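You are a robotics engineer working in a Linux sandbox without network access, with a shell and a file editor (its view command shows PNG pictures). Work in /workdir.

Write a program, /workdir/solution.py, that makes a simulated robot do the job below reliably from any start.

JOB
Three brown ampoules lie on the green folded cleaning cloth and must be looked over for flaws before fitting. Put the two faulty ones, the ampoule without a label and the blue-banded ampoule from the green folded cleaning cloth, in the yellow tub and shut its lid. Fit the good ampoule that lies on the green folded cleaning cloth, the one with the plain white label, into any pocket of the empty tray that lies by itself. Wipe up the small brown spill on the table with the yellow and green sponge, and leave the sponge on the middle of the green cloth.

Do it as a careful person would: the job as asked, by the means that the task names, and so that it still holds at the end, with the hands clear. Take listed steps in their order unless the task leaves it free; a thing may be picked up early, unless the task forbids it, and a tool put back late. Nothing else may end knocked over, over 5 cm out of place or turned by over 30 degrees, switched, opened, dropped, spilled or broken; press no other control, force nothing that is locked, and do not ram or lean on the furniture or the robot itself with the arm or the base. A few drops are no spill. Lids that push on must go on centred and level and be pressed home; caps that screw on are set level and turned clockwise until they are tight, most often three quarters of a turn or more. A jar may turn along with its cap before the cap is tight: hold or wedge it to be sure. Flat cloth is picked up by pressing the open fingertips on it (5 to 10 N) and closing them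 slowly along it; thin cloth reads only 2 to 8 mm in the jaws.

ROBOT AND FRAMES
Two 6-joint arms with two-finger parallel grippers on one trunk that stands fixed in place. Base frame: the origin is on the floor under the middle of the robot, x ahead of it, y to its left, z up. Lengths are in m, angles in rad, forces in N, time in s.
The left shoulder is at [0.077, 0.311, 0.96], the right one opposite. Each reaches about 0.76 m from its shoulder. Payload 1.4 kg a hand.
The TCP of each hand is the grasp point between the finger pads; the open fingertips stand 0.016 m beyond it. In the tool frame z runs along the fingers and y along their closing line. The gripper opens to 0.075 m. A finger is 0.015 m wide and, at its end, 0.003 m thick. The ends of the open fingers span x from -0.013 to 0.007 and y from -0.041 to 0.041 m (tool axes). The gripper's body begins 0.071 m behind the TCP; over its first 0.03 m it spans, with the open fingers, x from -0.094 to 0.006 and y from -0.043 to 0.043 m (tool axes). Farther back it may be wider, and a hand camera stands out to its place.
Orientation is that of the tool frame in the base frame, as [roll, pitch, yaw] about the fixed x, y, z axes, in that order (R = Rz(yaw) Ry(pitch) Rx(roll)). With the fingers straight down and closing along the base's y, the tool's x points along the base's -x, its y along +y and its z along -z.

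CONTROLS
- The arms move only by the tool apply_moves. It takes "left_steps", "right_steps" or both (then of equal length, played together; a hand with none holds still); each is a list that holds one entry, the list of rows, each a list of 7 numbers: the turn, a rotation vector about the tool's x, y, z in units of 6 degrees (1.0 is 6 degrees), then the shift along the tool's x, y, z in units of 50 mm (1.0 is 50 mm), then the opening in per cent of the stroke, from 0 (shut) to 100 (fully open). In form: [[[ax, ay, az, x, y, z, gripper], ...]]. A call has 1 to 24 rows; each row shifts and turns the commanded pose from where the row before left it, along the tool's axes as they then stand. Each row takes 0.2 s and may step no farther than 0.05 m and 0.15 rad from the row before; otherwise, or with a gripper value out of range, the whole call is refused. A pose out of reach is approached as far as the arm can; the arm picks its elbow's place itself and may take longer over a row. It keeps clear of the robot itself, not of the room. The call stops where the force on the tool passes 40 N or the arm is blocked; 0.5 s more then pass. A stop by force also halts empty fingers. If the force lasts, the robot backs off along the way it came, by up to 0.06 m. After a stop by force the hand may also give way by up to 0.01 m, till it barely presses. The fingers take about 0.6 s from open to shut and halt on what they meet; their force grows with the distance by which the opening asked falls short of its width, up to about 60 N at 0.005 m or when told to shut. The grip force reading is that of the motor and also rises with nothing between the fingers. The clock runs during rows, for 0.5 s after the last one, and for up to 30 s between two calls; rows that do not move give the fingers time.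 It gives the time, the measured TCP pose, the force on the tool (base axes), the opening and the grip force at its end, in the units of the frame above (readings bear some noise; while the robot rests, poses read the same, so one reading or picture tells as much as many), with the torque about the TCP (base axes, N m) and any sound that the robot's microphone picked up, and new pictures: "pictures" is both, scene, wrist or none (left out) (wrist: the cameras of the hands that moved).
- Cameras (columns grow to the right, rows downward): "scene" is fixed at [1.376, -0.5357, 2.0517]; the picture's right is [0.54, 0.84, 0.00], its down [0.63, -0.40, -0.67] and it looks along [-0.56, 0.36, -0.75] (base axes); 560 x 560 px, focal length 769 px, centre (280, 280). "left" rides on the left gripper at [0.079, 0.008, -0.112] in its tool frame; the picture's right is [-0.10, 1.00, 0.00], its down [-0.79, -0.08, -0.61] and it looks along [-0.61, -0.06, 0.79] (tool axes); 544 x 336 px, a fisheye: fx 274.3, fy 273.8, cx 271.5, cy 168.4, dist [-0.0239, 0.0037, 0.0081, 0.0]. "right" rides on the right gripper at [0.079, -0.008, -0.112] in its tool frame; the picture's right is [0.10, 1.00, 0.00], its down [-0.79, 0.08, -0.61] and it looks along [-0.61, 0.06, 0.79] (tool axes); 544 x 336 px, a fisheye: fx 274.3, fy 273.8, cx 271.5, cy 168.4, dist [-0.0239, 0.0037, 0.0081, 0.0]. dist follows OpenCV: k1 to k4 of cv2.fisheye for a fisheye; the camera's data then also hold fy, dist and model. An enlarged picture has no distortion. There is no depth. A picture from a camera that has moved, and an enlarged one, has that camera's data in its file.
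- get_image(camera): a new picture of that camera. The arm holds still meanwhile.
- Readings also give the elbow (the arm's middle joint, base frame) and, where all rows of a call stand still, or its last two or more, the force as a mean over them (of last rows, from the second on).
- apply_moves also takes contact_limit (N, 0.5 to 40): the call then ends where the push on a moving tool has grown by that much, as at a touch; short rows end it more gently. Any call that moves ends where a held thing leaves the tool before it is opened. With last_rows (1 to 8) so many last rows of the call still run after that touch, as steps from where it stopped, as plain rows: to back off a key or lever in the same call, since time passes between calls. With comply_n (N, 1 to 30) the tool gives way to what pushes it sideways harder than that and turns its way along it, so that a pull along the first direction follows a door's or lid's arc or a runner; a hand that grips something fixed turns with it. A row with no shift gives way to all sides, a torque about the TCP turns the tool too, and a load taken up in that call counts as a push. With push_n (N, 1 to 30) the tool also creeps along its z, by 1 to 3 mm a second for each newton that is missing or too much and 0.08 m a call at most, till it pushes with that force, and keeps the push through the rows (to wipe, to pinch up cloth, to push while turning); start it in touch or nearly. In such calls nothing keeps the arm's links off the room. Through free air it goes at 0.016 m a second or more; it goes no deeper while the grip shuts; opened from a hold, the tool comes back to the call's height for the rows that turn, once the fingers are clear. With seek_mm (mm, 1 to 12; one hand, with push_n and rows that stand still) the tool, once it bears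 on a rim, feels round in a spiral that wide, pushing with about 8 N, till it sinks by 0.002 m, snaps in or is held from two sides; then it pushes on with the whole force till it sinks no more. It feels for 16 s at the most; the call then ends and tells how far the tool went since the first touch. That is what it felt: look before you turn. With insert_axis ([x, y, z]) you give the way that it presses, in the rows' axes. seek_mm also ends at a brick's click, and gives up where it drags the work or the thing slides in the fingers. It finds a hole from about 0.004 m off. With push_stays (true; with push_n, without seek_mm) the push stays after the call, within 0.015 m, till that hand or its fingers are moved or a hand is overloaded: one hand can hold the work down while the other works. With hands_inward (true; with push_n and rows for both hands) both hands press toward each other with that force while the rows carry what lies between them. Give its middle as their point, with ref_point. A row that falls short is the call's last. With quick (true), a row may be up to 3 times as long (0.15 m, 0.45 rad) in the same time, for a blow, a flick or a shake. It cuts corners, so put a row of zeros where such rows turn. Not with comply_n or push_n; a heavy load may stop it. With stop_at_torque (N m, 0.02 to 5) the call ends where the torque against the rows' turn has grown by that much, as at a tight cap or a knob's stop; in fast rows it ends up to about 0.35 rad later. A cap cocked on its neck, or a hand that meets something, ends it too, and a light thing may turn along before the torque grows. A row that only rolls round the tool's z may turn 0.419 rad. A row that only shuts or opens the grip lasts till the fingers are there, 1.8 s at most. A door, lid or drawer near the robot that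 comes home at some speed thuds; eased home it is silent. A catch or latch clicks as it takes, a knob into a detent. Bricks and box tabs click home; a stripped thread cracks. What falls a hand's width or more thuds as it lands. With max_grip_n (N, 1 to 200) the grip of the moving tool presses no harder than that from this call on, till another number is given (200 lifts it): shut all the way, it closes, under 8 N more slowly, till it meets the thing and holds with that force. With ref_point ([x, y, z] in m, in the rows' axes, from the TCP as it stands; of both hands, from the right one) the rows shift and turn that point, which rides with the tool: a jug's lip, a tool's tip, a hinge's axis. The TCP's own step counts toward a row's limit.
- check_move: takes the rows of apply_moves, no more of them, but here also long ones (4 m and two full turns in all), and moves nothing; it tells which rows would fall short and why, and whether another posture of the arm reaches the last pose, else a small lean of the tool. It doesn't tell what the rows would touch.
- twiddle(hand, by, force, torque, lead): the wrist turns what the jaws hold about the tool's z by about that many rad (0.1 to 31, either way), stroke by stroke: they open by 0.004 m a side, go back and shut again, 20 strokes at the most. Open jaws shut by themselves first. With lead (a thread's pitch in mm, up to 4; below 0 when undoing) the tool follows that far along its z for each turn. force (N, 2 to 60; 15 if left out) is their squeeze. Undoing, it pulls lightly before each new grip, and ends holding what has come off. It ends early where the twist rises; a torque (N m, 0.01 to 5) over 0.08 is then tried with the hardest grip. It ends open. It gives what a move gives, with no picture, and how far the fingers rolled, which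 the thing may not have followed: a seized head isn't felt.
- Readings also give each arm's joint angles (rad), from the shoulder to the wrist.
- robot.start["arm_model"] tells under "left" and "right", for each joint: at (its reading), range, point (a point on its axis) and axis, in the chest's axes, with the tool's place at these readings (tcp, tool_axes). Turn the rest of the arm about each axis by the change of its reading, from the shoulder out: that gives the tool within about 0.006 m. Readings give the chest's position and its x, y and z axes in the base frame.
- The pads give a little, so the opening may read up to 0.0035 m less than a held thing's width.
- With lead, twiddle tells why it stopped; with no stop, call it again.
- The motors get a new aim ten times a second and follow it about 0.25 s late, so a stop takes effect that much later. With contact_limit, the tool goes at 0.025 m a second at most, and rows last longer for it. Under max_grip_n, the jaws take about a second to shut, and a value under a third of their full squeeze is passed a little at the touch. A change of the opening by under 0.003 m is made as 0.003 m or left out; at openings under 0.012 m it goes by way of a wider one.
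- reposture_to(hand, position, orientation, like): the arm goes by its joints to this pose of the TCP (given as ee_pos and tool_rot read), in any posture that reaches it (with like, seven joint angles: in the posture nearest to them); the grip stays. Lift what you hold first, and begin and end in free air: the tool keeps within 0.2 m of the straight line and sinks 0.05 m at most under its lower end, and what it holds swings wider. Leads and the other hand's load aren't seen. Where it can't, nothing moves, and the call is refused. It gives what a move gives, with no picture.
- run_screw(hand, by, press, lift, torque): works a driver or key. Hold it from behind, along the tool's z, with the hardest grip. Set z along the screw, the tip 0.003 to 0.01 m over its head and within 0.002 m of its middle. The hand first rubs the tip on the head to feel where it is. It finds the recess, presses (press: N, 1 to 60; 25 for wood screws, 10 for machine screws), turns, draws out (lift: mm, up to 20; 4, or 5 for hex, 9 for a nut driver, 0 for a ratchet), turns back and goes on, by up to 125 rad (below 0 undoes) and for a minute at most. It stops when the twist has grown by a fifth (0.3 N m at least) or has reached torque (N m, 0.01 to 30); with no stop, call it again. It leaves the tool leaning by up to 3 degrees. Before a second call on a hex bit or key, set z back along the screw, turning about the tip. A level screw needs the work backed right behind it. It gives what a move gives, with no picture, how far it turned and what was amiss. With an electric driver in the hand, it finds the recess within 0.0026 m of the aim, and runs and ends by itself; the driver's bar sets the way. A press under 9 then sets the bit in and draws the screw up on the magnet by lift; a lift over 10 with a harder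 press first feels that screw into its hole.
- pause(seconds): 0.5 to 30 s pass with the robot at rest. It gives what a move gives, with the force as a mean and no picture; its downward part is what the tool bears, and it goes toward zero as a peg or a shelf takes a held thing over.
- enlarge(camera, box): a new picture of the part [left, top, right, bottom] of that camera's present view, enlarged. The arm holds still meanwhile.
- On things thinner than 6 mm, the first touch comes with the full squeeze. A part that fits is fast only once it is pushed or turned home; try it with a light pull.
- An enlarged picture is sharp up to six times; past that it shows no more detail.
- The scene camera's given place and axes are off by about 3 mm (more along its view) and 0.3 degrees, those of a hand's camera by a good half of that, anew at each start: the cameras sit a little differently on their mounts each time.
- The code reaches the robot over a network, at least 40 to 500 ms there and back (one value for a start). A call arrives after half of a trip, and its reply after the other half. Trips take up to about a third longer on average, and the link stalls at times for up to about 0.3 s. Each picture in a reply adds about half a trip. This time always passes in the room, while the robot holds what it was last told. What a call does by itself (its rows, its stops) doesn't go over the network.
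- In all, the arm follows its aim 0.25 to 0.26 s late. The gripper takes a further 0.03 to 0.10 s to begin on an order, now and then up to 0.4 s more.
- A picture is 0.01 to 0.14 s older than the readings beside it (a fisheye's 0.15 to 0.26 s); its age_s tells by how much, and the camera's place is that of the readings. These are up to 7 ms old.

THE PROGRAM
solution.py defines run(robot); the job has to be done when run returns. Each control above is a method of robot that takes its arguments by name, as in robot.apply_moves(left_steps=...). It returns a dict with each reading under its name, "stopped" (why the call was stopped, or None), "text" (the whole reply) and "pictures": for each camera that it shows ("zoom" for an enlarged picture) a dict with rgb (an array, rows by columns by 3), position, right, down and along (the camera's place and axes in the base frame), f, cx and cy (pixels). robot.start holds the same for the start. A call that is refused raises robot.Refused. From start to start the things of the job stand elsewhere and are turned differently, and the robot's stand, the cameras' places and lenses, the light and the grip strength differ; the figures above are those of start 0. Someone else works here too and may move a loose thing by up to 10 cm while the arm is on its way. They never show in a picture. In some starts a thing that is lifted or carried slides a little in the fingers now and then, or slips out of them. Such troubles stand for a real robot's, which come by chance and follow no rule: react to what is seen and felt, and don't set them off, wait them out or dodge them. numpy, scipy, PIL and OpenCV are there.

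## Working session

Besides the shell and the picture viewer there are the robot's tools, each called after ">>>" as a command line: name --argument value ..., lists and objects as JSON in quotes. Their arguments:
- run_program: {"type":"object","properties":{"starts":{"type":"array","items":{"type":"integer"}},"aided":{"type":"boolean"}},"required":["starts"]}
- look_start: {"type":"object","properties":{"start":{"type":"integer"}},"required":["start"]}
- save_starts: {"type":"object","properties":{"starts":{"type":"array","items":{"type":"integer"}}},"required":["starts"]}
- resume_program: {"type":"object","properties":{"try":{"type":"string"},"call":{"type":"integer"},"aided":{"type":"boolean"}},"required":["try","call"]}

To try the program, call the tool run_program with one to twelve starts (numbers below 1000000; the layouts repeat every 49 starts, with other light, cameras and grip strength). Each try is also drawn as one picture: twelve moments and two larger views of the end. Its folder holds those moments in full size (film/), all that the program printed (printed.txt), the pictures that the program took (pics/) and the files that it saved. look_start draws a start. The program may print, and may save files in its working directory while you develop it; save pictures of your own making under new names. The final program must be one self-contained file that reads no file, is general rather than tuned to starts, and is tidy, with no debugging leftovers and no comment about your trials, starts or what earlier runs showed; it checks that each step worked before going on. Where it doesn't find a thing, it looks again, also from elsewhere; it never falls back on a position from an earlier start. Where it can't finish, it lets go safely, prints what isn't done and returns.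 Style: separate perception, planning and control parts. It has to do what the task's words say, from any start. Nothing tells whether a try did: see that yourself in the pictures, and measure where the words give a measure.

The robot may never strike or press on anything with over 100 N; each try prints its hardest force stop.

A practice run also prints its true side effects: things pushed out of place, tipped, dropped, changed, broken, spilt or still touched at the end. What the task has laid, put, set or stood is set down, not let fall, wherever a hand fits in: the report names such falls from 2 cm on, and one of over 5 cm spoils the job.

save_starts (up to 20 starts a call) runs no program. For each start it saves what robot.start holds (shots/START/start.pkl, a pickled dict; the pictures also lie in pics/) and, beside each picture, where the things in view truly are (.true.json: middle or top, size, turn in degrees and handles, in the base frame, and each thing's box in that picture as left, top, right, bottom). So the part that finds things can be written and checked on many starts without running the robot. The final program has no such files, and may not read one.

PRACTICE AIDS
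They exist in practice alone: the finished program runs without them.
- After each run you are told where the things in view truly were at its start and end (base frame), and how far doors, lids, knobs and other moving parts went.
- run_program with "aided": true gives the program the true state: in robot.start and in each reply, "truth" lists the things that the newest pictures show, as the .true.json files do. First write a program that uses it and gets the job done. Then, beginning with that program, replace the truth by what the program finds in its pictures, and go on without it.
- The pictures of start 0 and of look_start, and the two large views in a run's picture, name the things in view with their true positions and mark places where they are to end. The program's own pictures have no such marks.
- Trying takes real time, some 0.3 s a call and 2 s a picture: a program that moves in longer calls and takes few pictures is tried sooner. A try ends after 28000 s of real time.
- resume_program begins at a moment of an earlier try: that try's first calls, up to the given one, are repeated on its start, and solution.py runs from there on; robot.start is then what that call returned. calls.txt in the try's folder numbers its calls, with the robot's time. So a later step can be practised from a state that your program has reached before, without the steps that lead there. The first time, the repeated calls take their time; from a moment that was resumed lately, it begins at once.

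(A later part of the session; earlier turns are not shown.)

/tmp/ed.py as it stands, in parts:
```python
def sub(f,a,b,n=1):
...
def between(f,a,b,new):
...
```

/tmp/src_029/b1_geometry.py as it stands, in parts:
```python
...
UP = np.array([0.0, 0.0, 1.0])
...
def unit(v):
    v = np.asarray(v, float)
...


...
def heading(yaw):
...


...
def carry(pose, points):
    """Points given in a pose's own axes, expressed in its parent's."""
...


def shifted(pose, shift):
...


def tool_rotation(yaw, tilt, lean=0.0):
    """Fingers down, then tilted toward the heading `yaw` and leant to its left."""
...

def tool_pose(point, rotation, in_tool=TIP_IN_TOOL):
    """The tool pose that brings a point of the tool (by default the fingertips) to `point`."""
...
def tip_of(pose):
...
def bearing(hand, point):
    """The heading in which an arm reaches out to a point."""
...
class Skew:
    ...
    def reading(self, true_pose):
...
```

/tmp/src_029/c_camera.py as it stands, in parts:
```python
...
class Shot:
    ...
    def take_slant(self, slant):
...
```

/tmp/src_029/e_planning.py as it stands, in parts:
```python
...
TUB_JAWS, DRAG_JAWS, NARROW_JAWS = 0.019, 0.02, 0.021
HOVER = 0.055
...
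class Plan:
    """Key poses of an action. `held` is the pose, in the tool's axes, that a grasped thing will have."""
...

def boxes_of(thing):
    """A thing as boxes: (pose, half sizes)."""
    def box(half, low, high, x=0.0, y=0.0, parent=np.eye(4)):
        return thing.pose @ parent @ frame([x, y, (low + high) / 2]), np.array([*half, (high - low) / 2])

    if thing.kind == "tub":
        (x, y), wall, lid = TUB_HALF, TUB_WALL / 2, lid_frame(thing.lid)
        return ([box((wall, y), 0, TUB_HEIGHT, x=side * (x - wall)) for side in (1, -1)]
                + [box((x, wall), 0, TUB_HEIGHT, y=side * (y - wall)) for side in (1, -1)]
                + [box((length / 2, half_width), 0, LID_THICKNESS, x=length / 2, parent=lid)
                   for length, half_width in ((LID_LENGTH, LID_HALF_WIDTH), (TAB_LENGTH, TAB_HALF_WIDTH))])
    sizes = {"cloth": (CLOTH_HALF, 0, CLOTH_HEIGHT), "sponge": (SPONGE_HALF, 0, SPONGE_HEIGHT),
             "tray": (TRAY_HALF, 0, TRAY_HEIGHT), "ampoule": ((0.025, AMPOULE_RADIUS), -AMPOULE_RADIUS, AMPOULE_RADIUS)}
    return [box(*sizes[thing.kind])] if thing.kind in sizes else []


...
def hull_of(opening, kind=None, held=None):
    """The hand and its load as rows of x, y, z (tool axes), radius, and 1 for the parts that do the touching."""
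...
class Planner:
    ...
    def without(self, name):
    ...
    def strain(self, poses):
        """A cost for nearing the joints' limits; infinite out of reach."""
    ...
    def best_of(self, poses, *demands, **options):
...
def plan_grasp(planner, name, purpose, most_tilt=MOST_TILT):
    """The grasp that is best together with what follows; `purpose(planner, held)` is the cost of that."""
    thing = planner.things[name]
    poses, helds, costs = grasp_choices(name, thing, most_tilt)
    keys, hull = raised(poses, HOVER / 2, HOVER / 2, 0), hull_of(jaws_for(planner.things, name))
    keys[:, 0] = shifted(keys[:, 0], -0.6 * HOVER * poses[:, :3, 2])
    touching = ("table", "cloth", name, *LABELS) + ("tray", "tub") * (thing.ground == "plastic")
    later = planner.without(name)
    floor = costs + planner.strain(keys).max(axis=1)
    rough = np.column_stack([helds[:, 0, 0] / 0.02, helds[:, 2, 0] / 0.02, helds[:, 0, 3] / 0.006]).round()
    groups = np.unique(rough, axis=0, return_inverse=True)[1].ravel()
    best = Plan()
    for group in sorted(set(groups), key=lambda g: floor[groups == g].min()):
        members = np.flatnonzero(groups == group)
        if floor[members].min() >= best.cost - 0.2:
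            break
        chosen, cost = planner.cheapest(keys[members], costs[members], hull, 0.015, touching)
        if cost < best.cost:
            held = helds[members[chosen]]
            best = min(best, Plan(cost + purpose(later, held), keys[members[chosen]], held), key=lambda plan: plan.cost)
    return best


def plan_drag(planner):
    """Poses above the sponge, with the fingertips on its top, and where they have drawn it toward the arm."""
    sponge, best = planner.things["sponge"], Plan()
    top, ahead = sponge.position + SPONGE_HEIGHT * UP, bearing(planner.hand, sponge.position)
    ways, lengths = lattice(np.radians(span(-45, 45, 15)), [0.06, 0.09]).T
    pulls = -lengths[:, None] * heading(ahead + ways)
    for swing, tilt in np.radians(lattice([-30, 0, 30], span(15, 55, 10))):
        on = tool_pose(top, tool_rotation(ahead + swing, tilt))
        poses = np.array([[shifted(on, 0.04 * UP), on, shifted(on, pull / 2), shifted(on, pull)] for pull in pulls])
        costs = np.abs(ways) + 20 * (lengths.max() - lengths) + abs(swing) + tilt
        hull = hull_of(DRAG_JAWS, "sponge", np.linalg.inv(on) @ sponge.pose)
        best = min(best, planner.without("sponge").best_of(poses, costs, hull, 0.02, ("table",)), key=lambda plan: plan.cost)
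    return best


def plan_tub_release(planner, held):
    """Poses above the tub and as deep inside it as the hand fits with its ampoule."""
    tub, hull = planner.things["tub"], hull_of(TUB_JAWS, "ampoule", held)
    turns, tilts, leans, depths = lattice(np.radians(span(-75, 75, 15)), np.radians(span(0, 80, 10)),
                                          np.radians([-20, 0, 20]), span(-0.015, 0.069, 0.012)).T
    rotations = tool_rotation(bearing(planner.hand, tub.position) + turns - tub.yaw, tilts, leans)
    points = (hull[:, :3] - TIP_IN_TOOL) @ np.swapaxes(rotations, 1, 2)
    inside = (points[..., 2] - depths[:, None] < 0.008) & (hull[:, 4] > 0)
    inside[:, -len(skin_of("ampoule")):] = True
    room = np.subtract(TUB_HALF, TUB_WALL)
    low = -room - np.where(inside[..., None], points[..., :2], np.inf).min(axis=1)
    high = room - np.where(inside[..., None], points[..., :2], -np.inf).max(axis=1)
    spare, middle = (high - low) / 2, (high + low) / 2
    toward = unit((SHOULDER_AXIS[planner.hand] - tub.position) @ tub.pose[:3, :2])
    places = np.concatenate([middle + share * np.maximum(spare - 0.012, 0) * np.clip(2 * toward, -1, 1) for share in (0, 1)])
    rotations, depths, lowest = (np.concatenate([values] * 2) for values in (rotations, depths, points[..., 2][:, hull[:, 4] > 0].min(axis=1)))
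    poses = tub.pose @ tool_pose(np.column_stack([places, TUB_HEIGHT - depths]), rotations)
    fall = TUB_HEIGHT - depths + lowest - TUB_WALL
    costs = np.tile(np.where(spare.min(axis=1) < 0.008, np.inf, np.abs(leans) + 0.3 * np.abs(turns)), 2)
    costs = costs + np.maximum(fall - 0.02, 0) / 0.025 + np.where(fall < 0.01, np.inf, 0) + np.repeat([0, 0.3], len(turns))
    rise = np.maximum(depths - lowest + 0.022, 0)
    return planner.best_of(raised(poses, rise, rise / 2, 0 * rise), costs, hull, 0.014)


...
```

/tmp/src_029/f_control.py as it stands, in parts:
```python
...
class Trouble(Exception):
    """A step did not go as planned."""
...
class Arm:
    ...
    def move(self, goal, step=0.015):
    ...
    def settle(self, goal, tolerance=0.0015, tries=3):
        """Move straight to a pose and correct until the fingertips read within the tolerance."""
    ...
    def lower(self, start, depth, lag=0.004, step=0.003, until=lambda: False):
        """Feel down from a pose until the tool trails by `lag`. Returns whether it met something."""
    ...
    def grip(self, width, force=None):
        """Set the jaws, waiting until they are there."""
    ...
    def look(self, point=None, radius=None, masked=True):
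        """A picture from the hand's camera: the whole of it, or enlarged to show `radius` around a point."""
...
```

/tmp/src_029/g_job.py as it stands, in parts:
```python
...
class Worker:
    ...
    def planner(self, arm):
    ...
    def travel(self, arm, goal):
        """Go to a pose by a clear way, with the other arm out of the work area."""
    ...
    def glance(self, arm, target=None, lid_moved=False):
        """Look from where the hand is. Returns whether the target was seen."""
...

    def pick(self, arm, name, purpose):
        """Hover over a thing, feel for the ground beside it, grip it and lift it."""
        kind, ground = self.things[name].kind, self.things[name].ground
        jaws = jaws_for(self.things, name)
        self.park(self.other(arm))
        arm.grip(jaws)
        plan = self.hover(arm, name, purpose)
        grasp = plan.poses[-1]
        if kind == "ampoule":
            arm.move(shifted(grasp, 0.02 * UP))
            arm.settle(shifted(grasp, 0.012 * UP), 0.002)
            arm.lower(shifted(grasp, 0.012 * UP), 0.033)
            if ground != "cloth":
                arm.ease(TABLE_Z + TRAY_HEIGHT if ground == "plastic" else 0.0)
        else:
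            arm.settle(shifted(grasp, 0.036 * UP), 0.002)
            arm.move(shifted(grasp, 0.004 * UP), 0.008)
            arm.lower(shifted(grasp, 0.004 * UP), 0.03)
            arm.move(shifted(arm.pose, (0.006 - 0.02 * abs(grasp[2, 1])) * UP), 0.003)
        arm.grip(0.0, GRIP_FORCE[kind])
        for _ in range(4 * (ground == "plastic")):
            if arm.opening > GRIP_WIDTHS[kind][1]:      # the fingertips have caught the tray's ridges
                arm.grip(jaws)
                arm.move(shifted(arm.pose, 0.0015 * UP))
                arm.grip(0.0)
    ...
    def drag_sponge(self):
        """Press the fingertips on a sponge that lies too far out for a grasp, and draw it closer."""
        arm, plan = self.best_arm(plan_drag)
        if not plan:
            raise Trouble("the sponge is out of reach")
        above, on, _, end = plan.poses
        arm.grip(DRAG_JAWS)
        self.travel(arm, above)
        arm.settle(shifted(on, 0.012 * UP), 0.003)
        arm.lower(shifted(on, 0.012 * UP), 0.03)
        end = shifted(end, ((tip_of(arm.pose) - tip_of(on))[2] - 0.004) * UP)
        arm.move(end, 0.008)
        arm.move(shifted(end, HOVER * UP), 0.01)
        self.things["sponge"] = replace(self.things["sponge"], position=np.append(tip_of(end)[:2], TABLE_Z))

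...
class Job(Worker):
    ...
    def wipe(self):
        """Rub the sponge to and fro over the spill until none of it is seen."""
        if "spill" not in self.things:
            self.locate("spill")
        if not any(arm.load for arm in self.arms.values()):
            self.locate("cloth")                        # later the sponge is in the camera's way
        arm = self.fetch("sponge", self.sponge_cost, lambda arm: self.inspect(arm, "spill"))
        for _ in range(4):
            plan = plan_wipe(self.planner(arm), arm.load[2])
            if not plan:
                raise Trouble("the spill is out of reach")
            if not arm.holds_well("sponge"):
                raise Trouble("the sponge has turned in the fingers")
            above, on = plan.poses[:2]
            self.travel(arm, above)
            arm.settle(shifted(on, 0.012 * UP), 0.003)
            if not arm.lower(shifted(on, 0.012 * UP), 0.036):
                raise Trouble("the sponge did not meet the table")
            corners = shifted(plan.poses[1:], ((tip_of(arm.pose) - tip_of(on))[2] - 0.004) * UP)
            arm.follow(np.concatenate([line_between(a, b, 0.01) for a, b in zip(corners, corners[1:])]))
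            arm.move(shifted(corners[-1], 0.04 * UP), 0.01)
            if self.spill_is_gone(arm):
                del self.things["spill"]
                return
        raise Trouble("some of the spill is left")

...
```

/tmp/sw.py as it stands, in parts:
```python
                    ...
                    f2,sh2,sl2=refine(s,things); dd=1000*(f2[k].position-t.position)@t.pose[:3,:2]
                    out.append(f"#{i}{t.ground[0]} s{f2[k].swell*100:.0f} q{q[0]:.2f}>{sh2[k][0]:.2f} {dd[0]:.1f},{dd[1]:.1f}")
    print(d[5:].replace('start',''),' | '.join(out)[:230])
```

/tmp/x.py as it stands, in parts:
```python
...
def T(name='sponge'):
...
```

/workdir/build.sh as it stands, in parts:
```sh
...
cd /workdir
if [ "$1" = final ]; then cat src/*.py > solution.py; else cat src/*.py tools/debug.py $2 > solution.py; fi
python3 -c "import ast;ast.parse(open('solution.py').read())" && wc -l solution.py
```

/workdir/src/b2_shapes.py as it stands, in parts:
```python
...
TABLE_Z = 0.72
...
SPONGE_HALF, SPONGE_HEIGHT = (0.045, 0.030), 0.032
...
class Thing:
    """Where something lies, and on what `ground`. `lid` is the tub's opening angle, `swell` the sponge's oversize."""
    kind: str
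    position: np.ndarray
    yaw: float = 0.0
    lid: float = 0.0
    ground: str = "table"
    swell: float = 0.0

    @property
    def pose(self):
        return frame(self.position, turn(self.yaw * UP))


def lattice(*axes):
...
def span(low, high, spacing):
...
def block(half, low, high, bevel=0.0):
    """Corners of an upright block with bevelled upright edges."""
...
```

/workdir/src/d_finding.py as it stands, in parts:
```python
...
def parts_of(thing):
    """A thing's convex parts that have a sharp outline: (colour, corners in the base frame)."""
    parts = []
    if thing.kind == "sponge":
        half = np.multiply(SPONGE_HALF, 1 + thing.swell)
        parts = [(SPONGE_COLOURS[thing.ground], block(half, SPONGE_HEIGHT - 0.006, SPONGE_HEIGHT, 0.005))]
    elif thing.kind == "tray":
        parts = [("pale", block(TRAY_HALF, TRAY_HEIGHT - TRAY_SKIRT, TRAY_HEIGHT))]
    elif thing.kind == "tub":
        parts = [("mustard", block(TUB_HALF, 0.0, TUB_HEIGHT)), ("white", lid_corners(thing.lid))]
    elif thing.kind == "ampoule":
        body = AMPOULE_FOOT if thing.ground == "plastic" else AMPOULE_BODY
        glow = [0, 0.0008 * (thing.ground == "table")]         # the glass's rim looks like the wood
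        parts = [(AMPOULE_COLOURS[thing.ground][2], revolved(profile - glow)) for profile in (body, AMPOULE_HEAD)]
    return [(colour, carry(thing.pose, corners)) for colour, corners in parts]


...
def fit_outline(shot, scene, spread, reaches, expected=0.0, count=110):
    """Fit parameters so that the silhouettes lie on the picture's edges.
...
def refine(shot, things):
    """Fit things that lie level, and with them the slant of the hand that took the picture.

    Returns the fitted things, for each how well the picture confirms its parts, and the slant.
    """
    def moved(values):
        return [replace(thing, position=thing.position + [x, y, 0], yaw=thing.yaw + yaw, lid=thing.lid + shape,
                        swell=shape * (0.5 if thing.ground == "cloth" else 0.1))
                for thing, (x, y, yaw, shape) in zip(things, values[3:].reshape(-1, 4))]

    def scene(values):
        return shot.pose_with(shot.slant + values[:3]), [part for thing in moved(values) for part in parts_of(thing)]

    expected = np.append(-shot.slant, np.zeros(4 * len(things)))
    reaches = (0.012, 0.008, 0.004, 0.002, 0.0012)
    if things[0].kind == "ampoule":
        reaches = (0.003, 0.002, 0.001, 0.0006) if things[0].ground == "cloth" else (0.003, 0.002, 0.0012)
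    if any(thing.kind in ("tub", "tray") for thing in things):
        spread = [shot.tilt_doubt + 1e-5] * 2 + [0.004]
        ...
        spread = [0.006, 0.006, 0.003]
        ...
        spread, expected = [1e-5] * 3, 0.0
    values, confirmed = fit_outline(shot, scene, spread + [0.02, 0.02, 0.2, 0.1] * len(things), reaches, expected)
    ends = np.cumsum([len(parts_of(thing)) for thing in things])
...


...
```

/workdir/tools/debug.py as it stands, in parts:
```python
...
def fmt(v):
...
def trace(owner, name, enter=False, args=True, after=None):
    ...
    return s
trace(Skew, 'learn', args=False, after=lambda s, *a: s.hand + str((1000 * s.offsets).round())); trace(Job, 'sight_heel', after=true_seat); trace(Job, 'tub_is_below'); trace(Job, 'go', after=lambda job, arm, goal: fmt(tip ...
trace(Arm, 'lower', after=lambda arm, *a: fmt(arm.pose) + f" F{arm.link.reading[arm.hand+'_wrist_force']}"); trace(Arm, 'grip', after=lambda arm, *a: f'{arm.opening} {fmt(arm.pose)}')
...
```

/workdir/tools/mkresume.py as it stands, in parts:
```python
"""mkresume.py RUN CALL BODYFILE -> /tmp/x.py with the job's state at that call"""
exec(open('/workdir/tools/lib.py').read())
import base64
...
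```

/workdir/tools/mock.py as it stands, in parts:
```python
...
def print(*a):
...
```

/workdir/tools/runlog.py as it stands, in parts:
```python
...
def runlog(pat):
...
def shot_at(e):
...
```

```bash
cd /workdir; cat > /tmp/sw2.py <<'E'
exec(open('/workdir/tools/lib.py').read())
H=np.array(SPONGE_HALF)
models={'scale':lambda v:block(H*(1+v[0]),0.026,0.032,0.005),'height':lambda v:block(H,0.026,0.032,0.005)+[0,0,0.2*v[0]],
 'margin':lambda v:block(H+0.04*v[0],0.026,0.032,0.005),'both':lambda v:block(H*(1+v),0.026,0.032,0.005),'thick':lambda v:block(H,0.026,0.032+0.2*v[0],0.005)}
cases=[]
for d in sorted(glob.glob('runs/029*'))[::2]+['runs/029_start594400','runs/028_start205']:
    log=runlog(d[5:])
    for i,e in enumerate(log):
        if e['wrist'] is None: continue
        for things,(fit,sh,sl) in e.get('fits',[]):
            for t,q in zip(fit,sh):
                if t.kind=='sponge' and q[0]>0.4 and t.ground=='cloth': s=shot_at(e); s.take_slant(sl); cases.append((d[14:],i,s,t))
log=runlog('030_start594400')
cases+=[('30',i,shot_at(log[i]),Thing('sponge',np.array([.397,.191,.74]),np.radians(60),ground='cloth')) for i in range(3)]
for n,i,s,t in cases:
    out=[]
    for name,m in models.items():
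        def scene(v):
            tt=replace(t,position=t.position+[v[0],v[1],0],yaw=t.yaw+v[2])
            return s.camera.pose,[('scourer',carry(tt.pose,m(v[3:])))]
        v,c=fit_outline(s,scene,[.02,.02,.2,.2,.2],(0.012,0.008,0.004,0.002,0.0012))
        dd=1000*v[:2]@t.pose[:2,:2]
        out.append(f"{name[:3]} {v[3]*100:.0f}{'/%.0f'%(v[4]*100) if name=='both' else ''} q{c[0]:.2f} {dd[0]:.0f},{dd[1]:.1f}")
    print(n,i,' | '.join(out))
E
python3 /tmp/sw2.py
```

```text
147656 51 sca 6 q0.96 3,-1.8 | hei 7 q0.92 -2,5.3 | mar 6 q0.91 2,-2.2 | bot 5/7 q0.93 2,-2.0 | thi 3 q0.90 0,0.1
246924 55 sca 8 q0.93 -4,-2.5 | hei 9 q0.94 -4,8.5 | mar 9 q0.79 -4,-3.6 | bot 8/8 q0.94 -4,-2.6 | thi 3 q0.68 -2,0.0
346211 41 sca 9 q0.87 4,-2.6 | hei 9 q0.86 1,8.2 | mar 7 q0.76 3,-2.7 | bot 9/6 q0.87 4,-1.9 | thi 3 q0.70 0,-0.0
445491 39 sca 7 q0.94 -3,-2.1 | hei 7 q0.97 -5,6.8 | mar 6 q0.93 -3,-2.4 | bot 7/7 q0.93 -3,-2.1 | thi 3 q0.73 -2,0.1
644034 41 sca 8 q0.97 4,-2.4 | hei 9 q0.92 1,7.7 | mar 6 q0.85 3,-2.5 | bot 8/8 q0.94 4,-2.4 | thi 3 q0.76 1,0.0
594400 44 sca 10 q0.88 -5,-2.8 | hei 10 q0.88 -7,9.9 | mar 7 q0.75 -6,-2.6 | bot 10/9 q0.87 -5,-2.5 | thi 3 q0.63 -2,0.1
594400 45 sca 10 q0.93 -5,-3.0 | hei 10 q0.92 -7,9.4 | mar 7 q0.81 -7,-2.7 | bot 10/9 q0.94 -5,-2.6 | thi 4 q0.67 -2,0.0
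594400 46 sca 10 q0.93 -5,-2.8 | hei 10 q0.91 -7,8.8 | mar 7 q0.82 -7,-2.6 | bot 10/9 q0.94 -5,-2.6 | thi 4 q0.66 -2,0.0
594400 47 sca 7 q0.65 3,-2.0 | hei 4 q0.70 -4,-1.4 | mar 5 q0.68 2,-2.0 | bot 0/7 q0.86 -0,-1.9 | thi 0 q0.67 -0,-0.1
205 44 sca 6 q0.83 -3,-1.8 | hei 7 q0.87 -2,6.8 | mar 5 q0.83 -2,-1.8 | bot 6/6 q0.86 -2,-1.8 | thi 2 q0.75 -1,0.1
205 45 sca 7 q0.75 3,1.8 | hei 4 q0.73 -5,2.3 | mar 5 q0.76 2,1.7 | bot 0/7 q0.88 0,1.8 | thi 1 q0.54 -0,0.6
205 47 sca 9 q0.81 4,-2.9 | hei 11 q0.81 -8,-0.5 | mar 7 q0.81 3,-3.0 | bot 1/10 q0.92 0,-3.0 | thi 3 q0.59 -0,-0.1
30 0 sca 3 q0.55 2,-0.8 | hei 2 q0.55 -2,-0.5 | mar 5 q0.67 2,-1.8 | bot 1/7 q0.83 0,-1.5 | thi 0 q0.68 0,0.1
30 1 sca 2 q0.61 3,-1.5 | hei 1 q0.65 0,-1.2 | mar 2 q0.71 2,-1.5 | bot -0/7 q0.85 2,-2.7 | thi -0 q0.68 2,-0.7
30 2 sca 1 q0.63 0,-1.5 | hei 1 q0.61 -1,-1.4 | mar 1 q0.65 0,-1.6 | bot -2/5 q0.86 -1,-2.7 | thi -1 q0.71 -0,-1.0
```

```bash
cd /workdir; cat > /tmp/e1.py <<'E'
exec(open('/tmp/ed.py').read())
sub('src/b2_shapes.py','''    """Where something lies, and on what `ground`. `lid` is the tub's opening angle, `swell` the sponge's oversize."""''',
'''    """Where something lies. `lid` is the tub's opening angle, `swell` how much longer and wider the sponge looks."""''')
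sub('src/b2_shapes.py','''    swell: float = 0.0
''','''    swell: tuple = (0.0, 0.0)
''')
sub('src/d_finding.py','''np.multiply(SPONGE_HALF, 1 + thing.swell)''','''SPONGE_HALF * np.add(thing.swell, 1)''')
sub('src/d_finding.py','''        return [replace(thing, position=thing.position + [x, y, 0], yaw=thing.yaw + yaw, lid=thing.lid + shape,
                        swell=shape * (0.5 if thing.ground == "cloth" else 0.1))
                for thing, (x, y, yaw, shape) in zip(things, values[3:].reshape(-1, 4))]''',
'''        return [replace(thing, position=thing.position + [x, y, 0], yaw=thing.yaw + yaw, lid=thing.lid + shape[0],
                        swell=np.multiply(shape, 1.0 if thing.ground == "cloth" else 0.15))
                for thing, (x, y, yaw, *shape) in zip(things, values[3:].reshape(-1, 5))]''')
sub('src/d_finding.py','np.zeros(4 * len(things))','np.zeros(5 * len(things))')
sub('src/d_finding.py','''    values, confirmed = fit_outline(shot, scene, spread + [0.02, 0.02, 0.2, 0.1] * len(things), reaches, expected)''',
'''    spread += [0.02, 0.02, 0.2, 0.1, 0.1] * len(things)
    values, confirmed = fit_outline(shot, scene, spread, reaches, expected)''')
E
python3 /tmp/e1.py; sed -i 's/s{f2\[k\].swell\*100:.0f}/s{f2[k].swell[0]*100:.0f}\/{f2[k].swell[1]*100:.0f}/' /tmp/sw.py; python3 /tmp/sw.py | cut -c1-250 | grep -v "^028_1\|029_[1234]"
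cat > /tmp/body.py <<'E'
def S():
    t = T()
    if not t: return None
    c = np.array(t['corners']); return t['centre'], t['top_z']
def MAIN(job):
    R = job.arms['right']
    for k, (back, extra) in enumerate(((0.016, 0.002),)):
        R.grip(DRAG_JAWS)
        plan = plan_drag(job.planner(R)); above, on, _, end = plan.poses
        job.travel(R, above); print('seen', job.glance(R, 'sponge'), fmt(job.things['sponge']), S())
        plan = plan_drag(job.planner(R)); above, on, _, end = plan.poses
        pull = end[:3, 3] - on[:3, 3]; print('pull', fmt(pull), fmt(on))
        on = shifted(on, -back * unit(pull)); print('strain', job.planner(R).strain(on))
        R.settle(shifted(on, 0.012 * UP), 0.003)
        R.lower(shifted(on, 0.012 * UP), 0.03); R.look(); print(fmt(R.pose), R.link.reading['right_wrist_force'], S())
        on = shifted(on, ((tip_of(R.pose) - tip_of(on))[2] - extra) * UP)
        for j in range(1, 7):
            R.move(shifted(on, pull * j / 6), 0.008); R.look(); print(j, fmt(R.pose), R.link.reading['right_wrist_force'], S())
        R.move(shifted(R.pose, HOVER * UP), 0.01); R.look(); print(S())
E
python3 tools/mkresume.py 029_start544777 160 /tmp/body.py && ./build.sh dev /tmp/x.py
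```

```text
029_544777 #38t s1/0 q0.95>0.96 0.6,0.8
029_594400 #38t s1/1 q0.96>0.97 1.1,0.9 | #39t s0/1 q0.97>0.97 0.5,0.7 | #40t s1/1 q1.00>1.00 0.9,0.0 | #44c s10/8 q0.55>0.87 -4.7,-2.3 | #45c s10/8 q0.54>0.94 -4.7,-2.4 | #46c s10/8 q0.53>0.94 -4.8,-2.4 | #47c s1/8 q0.68>0.88 1.1,-2.1
029_644034 #36t s0/2 q0.67>0.96 -0.5,-0.4 | #38t s0/1 q1.00>1.00 1.3,0.1 | #41c s8/8 q0.50>0.97 3.4,-1.8
029_98042 #46t s-0/2 q0.71>0.98 -0.6,0.0 | #48t s0/1 q1.00>1.00 1.1,0.1 | #51c s7/6 q0.44>0.93 1.1,-1.6
028_202 #42t s1/1 q0.99>0.99 0.7,-1.1 | #44t s-1/1 q0.77>1.00 0.9,0.1 | #47c s4/5 q0.72>0.92 3.0,-3.2
028_205 #39t s1/1 q0.86>0.96 -0.0,0.5 | #41t s0/2 q0.85>1.00 0.4,-0.2 | #44c s4/6 q0.59>0.83 -1.7,-2.1 | #45c s2/8 q0.55>0.88 2.1,1.7 | #47c s2/10 q0.56>0.94 1.4,-2.7
028_218 #34t s0/2 q0.66>0.99 0.3,-0.7 | #36t s-0/1 q1.00>1.00 0.6,0.2 | #39c s8/6 q0.55>0.88 3.8,-1.7
{'cloth': (array([0.489, 0.166, 0.72 ]), -7), 'tub': (array([ 0.588, -0.045,  0.72 ]), 85), 'sponge': (array([ 0.68 , -0.299,  0.72 ]), -80), 'spill': (array([ 0.433, -0.206,  0.72 ]), 0), 'tray': (array([ 0.439, -0.032,  0.72 ]), -1), 'plain': (array([ 0.439, -0.038,  0.726]), -1)}
2067 solution.py
```

>>> resume_program --try "029_start544777" --call 160 --aided true

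```text
start 544777: the program ran to its end; ended at 246 s after 40 calls; force stops 0; side effects: sponge was laid on the spill, not wiped over it; picture: runs/031_start544777/film.png
truly, at the start (base frame, m): unlabelled ampoule middle [0.496, 0.22, 0.745], turned -90.0 degrees; blue-banded ampoule middle [0.496, 0.17, 0.745], turned -90.0 degrees; reject tub lid middle [0.586, 0.034, 0.856], turned to 120.2 degrees (shut 0.0, open 125.0); ampoule middle [0.496, 0.115, 0.745], turned -90.0 degrees; empty ampoule tray top [0.44, -0.03, 0.721], turned -90.0 degrees; sponge middle [0.688, -0.294, 0.736]; folded cleaning cloth middle [0.49, 0.17, 0.73], turned -90.0 degrees; empty ampoule tray middle [0.44, -0.03, 0.723], turned -90.0 degrees; yellow reject tub middle [0.583, -0.037, 0.767], turned -3.0 degrees; long carton flap middle [0.646, 0.628, 0.874], turned to 128.0 degrees (shut 0.0, open 170.0)
truly, at the end (base frame, m): yellow reject tub top [0.583, -0.037, 0.723], turned -3.0 degrees; reject tub lid middle [0.583, -0.04, 0.817], turned to -0.0 degrees (shut 0.0, open 125.0); ampoule middle [0.441, -0.038, 0.726], turned -90.0 degrees; empty ampoule tray top [0.44, -0.031, 0.721], turned -90.0 degrees; sponge middle [0.602, -0.295, 0.736]; folded cleaning cloth middle [0.49, 0.168, 0.73], turned -90.0 degrees; carton end flap middle [0.705, -0.368, 0.729], turned to 0.0 degrees (shut 0.0, open 92.0); carton side panel middle [0.655, -0.432, 0.73], turned to 1.2 degrees (shut 86.0, open 0.0); carton side panel middle [0.757, -0.285, 0.73], turned to 1.2 degrees (shut 86.0, open 0.0); carton front panel middle [0.687, -0.44, 0.738], turned to 1.2 degrees (shut 86.0, open 0.0); open medicine carton middle [0.687, -0.44, 0.72], turned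 76.0 degrees; carton front panel middle [0.79, -0.285, 0.738], turned to 1.2 degrees (shut 86.0, open 0.0); carton side panel middle [0.719, -0.448, 0.73], turned to 1.2 degrees (shut 86.0, open 0.0); carton end flap middle [0.79, -0.211, 0.729], turned to 0.0 degrees (shut 0.0, open 92.0); carton end flap middle [0.79, -0.368, 0.721], turned to 90.0 degrees (shut 0.0, open 92.0); carton side panel middle [0.823, -0.285, 0.73], turned to 1.2 degrees (shut 86.0, open 0.0)
truly, parts that move: reject tub lid turns from 0 (shut) to 125 (open) degrees: 120.2 at the start, -0 to 120.2 on the way, -0 at the end; long carton flap turns from 0 (shut) to 170 (open) degrees: 128 at the start, 128 to 128 on the way, 128 at the end; carton side panel turns from 86 (shut) to 0 (open) degrees: 1.2 at the start, 1.2 to 86 on the way, 86 at the end; carton end flap turns from 0 (shut) to 92 (open) degrees: 0 at the start, 0 to 90 on the way, 90 at the end; carton front panel turns from 86 (shut) to 0 (open) degrees: 1.2 at the start, 1.2 to 86 on the way, 86 at the end; carton side panel turns from 86 (shut) to 0 (open) degrees: 86 at the start, 86 to 86 on the way, 86 at the end; carton end flap turns from 0 (shut) to 92 (open) degrees: 90 at the start, 90 to 90 on the way, 90 at the end; carton end flap turns from 0 (shut) to 92 (open) degrees: 90 at the start, 90 to 90 on the way, 90 at the end
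seen True sponge[680, -300, 720] y-80 ([0.688, -0.294, 0.736], 0.752)
pull [-90.0, -0.1, 0.0] tip[680, -300, 752] t35
strain 0.8736261636112748
tip[697, -298, 750] t35 [-8.0, 0.1, 2.0] ([0.689, -0.294, 0.736], 0.753)
1 tip[681, -299, 752] t35 [7.7, 0.3, -1.0] ([0.675, -0.295, 0.736], 0.752)
2 tip[666, -299, 752] t36 [6.0, 0.4, -1.3] ([0.66, -0.295, 0.736], 0.752)
3 tip[652, -300, 752] t36 [2.0, 0.2, -1.1] ([0.646, -0.295, 0.736], 0.752)
4 tip[636, -298, 752] t36 [5.8, -0.5, -0.1] ([0.631, -0.295, 0.736], 0.752)
5 tip[622, -299, 751] t36 [6.1, -0.4, -1.0] ([0.617, -0.295, 0.736], 0.752)
6 tip[606, -300, 752] t36 [4.9, 1.0, -0.1] ([0.602, -0.295, 0.736], 0.752)
([0.602, -0.295, 0.736], 0.752)
```

```bash
cd /workdir; cat > /tmp/e1.py <<'E'
exec(open('/tmp/ed.py').read())
between('src/e_planning.py','def plan_drag(planner):','def plan_tub_release','''def plan_drag(planner):
    """Poses above the sponge, with the fingertips on its top, and where they have drawn it toward the arm."""
    sponge, best = planner.things["sponge"], Plan()
    ahead = bearing(planner.hand, sponge.position)
    for way, swing, tilt in np.radians(lattice(span(-45, 45, 15), [-30, 0, 30], span(15, 55, 10))):
        outward = heading(ahead + way)                  # pressed nearer than this, the sponge rolls over
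        on = tool_pose(sponge.position + SPONGE_HEIGHT * UP + 0.017 * outward, tool_rotation(ahead + swing, tilt))
        poses = np.array([[shifted(on, 0.04 * UP), *(shifted(on, -pull * outward) for pull in (0, length / 2, length))]
                          for length in (0.09, 0.06)])
        hull = hull_of(DRAG_JAWS, "sponge", np.linalg.inv(on) @ sponge.pose)
        costs = abs(way) + abs(swing) + tilt + np.array([0, 0.6])
        best = min(best, planner.without("sponge").best_of(poses, costs, hull, 0.02, ("table",)), key=cost_of)
    return best


''')
sub('src/e_planning.py','''def boxes_of(thing):''','''def cost_of(plan):
    return plan.cost


def boxes_of(thing):''')
sub('src/e_planning.py','key=lambda plan: plan.cost)','key=cost_of)')
between('src/g_job.py','        above, on, _, end = plan.poses\n        arm.grip(DRAG_JAWS)','        arm.settle(shifted(on, 0.012 * UP), 0.003)\n        arm.lower(shifted(on, 0.012 * UP), 0.03)\n','''        arm.grip(DRAG_JAWS)
        self.travel(arm, plan.poses[0])
        _, on, _, end = shifted(plan.poses, self.sponge_shift(arm))
''')
sub('src/g_job.py','''        end = shifted(end, ((tip_of(arm.pose) - tip_of(on))[2] - 0.004) * UP)''','''        end = shifted(end, ((tip_of(arm.pose) - tip_of(on))[2] - 0.002) * UP)''')
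sub('src/g_job.py','''        self.things["sponge"] = replace(self.things["sponge"], position=np.append(tip_of(end)[:2], TABLE_Z))''',
'''        sponge = self.things["sponge"]
        self.things["sponge"] = replace(sponge, position=sponge.position + (end - on)[:3, 3] * [1, 1, 0])''')
sub('src/g_job.py','''    def pick(self, arm, name, purpose):''','''    def sponge_shift(self, arm):
        """A last look from just above the sponge. Returns how far it lies from where it was taken to be."""
        before = self.things["sponge"].position
        self.glance(arm, "sponge")
        shift = self.things["sponge"].position - before
        if np.linalg.norm(shift) > 0.015:
            raise Trouble("the sponge is no longer where it was")
        return shift

    def pick(self, arm, name, purpose):''')
sub('src/g_job.py','''            arm.settle(shifted(grasp, 0.036 * UP), 0.002)
''','''            arm.move(shifted(grasp, 0.036 * UP), 0.01)
            grasp = shifted(grasp, self.sponge_shift(arm))
            arm.settle(shifted(grasp, 0.036 * UP))
''')
sub('src/g_job.py','''corners = shifted(plan.poses[1:], ((tip_of(arm.pose) - tip_of(on))[2] - 0.004) * UP)''','''corners = shifted(plan.poses[1:], ((tip_of(arm.pose) - tip_of(on))[2] - 0.001) * UP)''')
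sub('tools/debug.py',"trace(Job, 'tub_is_below');","trace(Job, 'tub_is_below'); trace(Job, 'sponge_shift');")
E
python3 /tmp/e1.py; grep -n "def drag_sponge" -A18 src/g_job.py; ./build.sh dev; time python3 tools/mock.py "[44,93,30]" | grep -v "^done" | tail -20
```

```text
244:    def drag_sponge(self):
245-        """Press the fingertips on a sponge that lies too far out for a grasp, and draw it closer."""
246-        arm, plan = self.best_arm(plan_drag)
247-        if not plan:
248-            raise Trouble("the sponge is out of reach")
249-        arm.grip(DRAG_JAWS)
250-        self.travel(arm, plan.poses[0])
251-        _, on, _, end = shifted(plan.poses, self.sponge_shift(arm))
252-        arm.settle(shifted(on, 0.012 * UP), 0.003)
253-        arm.lower(shifted(on, 0.012 * UP), 0.03)
254-        end = shifted(end, ((tip_of(arm.pose) - tip_of(on))[2] - 0.002) * UP)
255-        arm.move(end, 0.008)
256-        arm.move(shifted(end, HOVER * UP), 0.01)
257-        sponge = self.things["sponge"]
258-        self.things["sponge"] = replace(sponge, position=sponge.position + (end - on)[:3, 3] * [1, 1, 0])
259-
260-    def fetch(self, name, purpose, prepare=lambda arm: None):
261-        """Take a thing in the hand that suits `purpose`, by way of a handier place if no easy grasp does.
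262-
2043 solution.py
44 (44) baL6 blL6 lL1 lL1 plL6 DRAG spR36 7s
93 (44) baL6 blL6 lL1 lL1 plL6 DRAG spR36 7s
30 (30) baL6 blL6 lL1 lR1 plL0 spR24 6s
real	0m19.432s
user	0m19.399s
sys	0m0.180s
```

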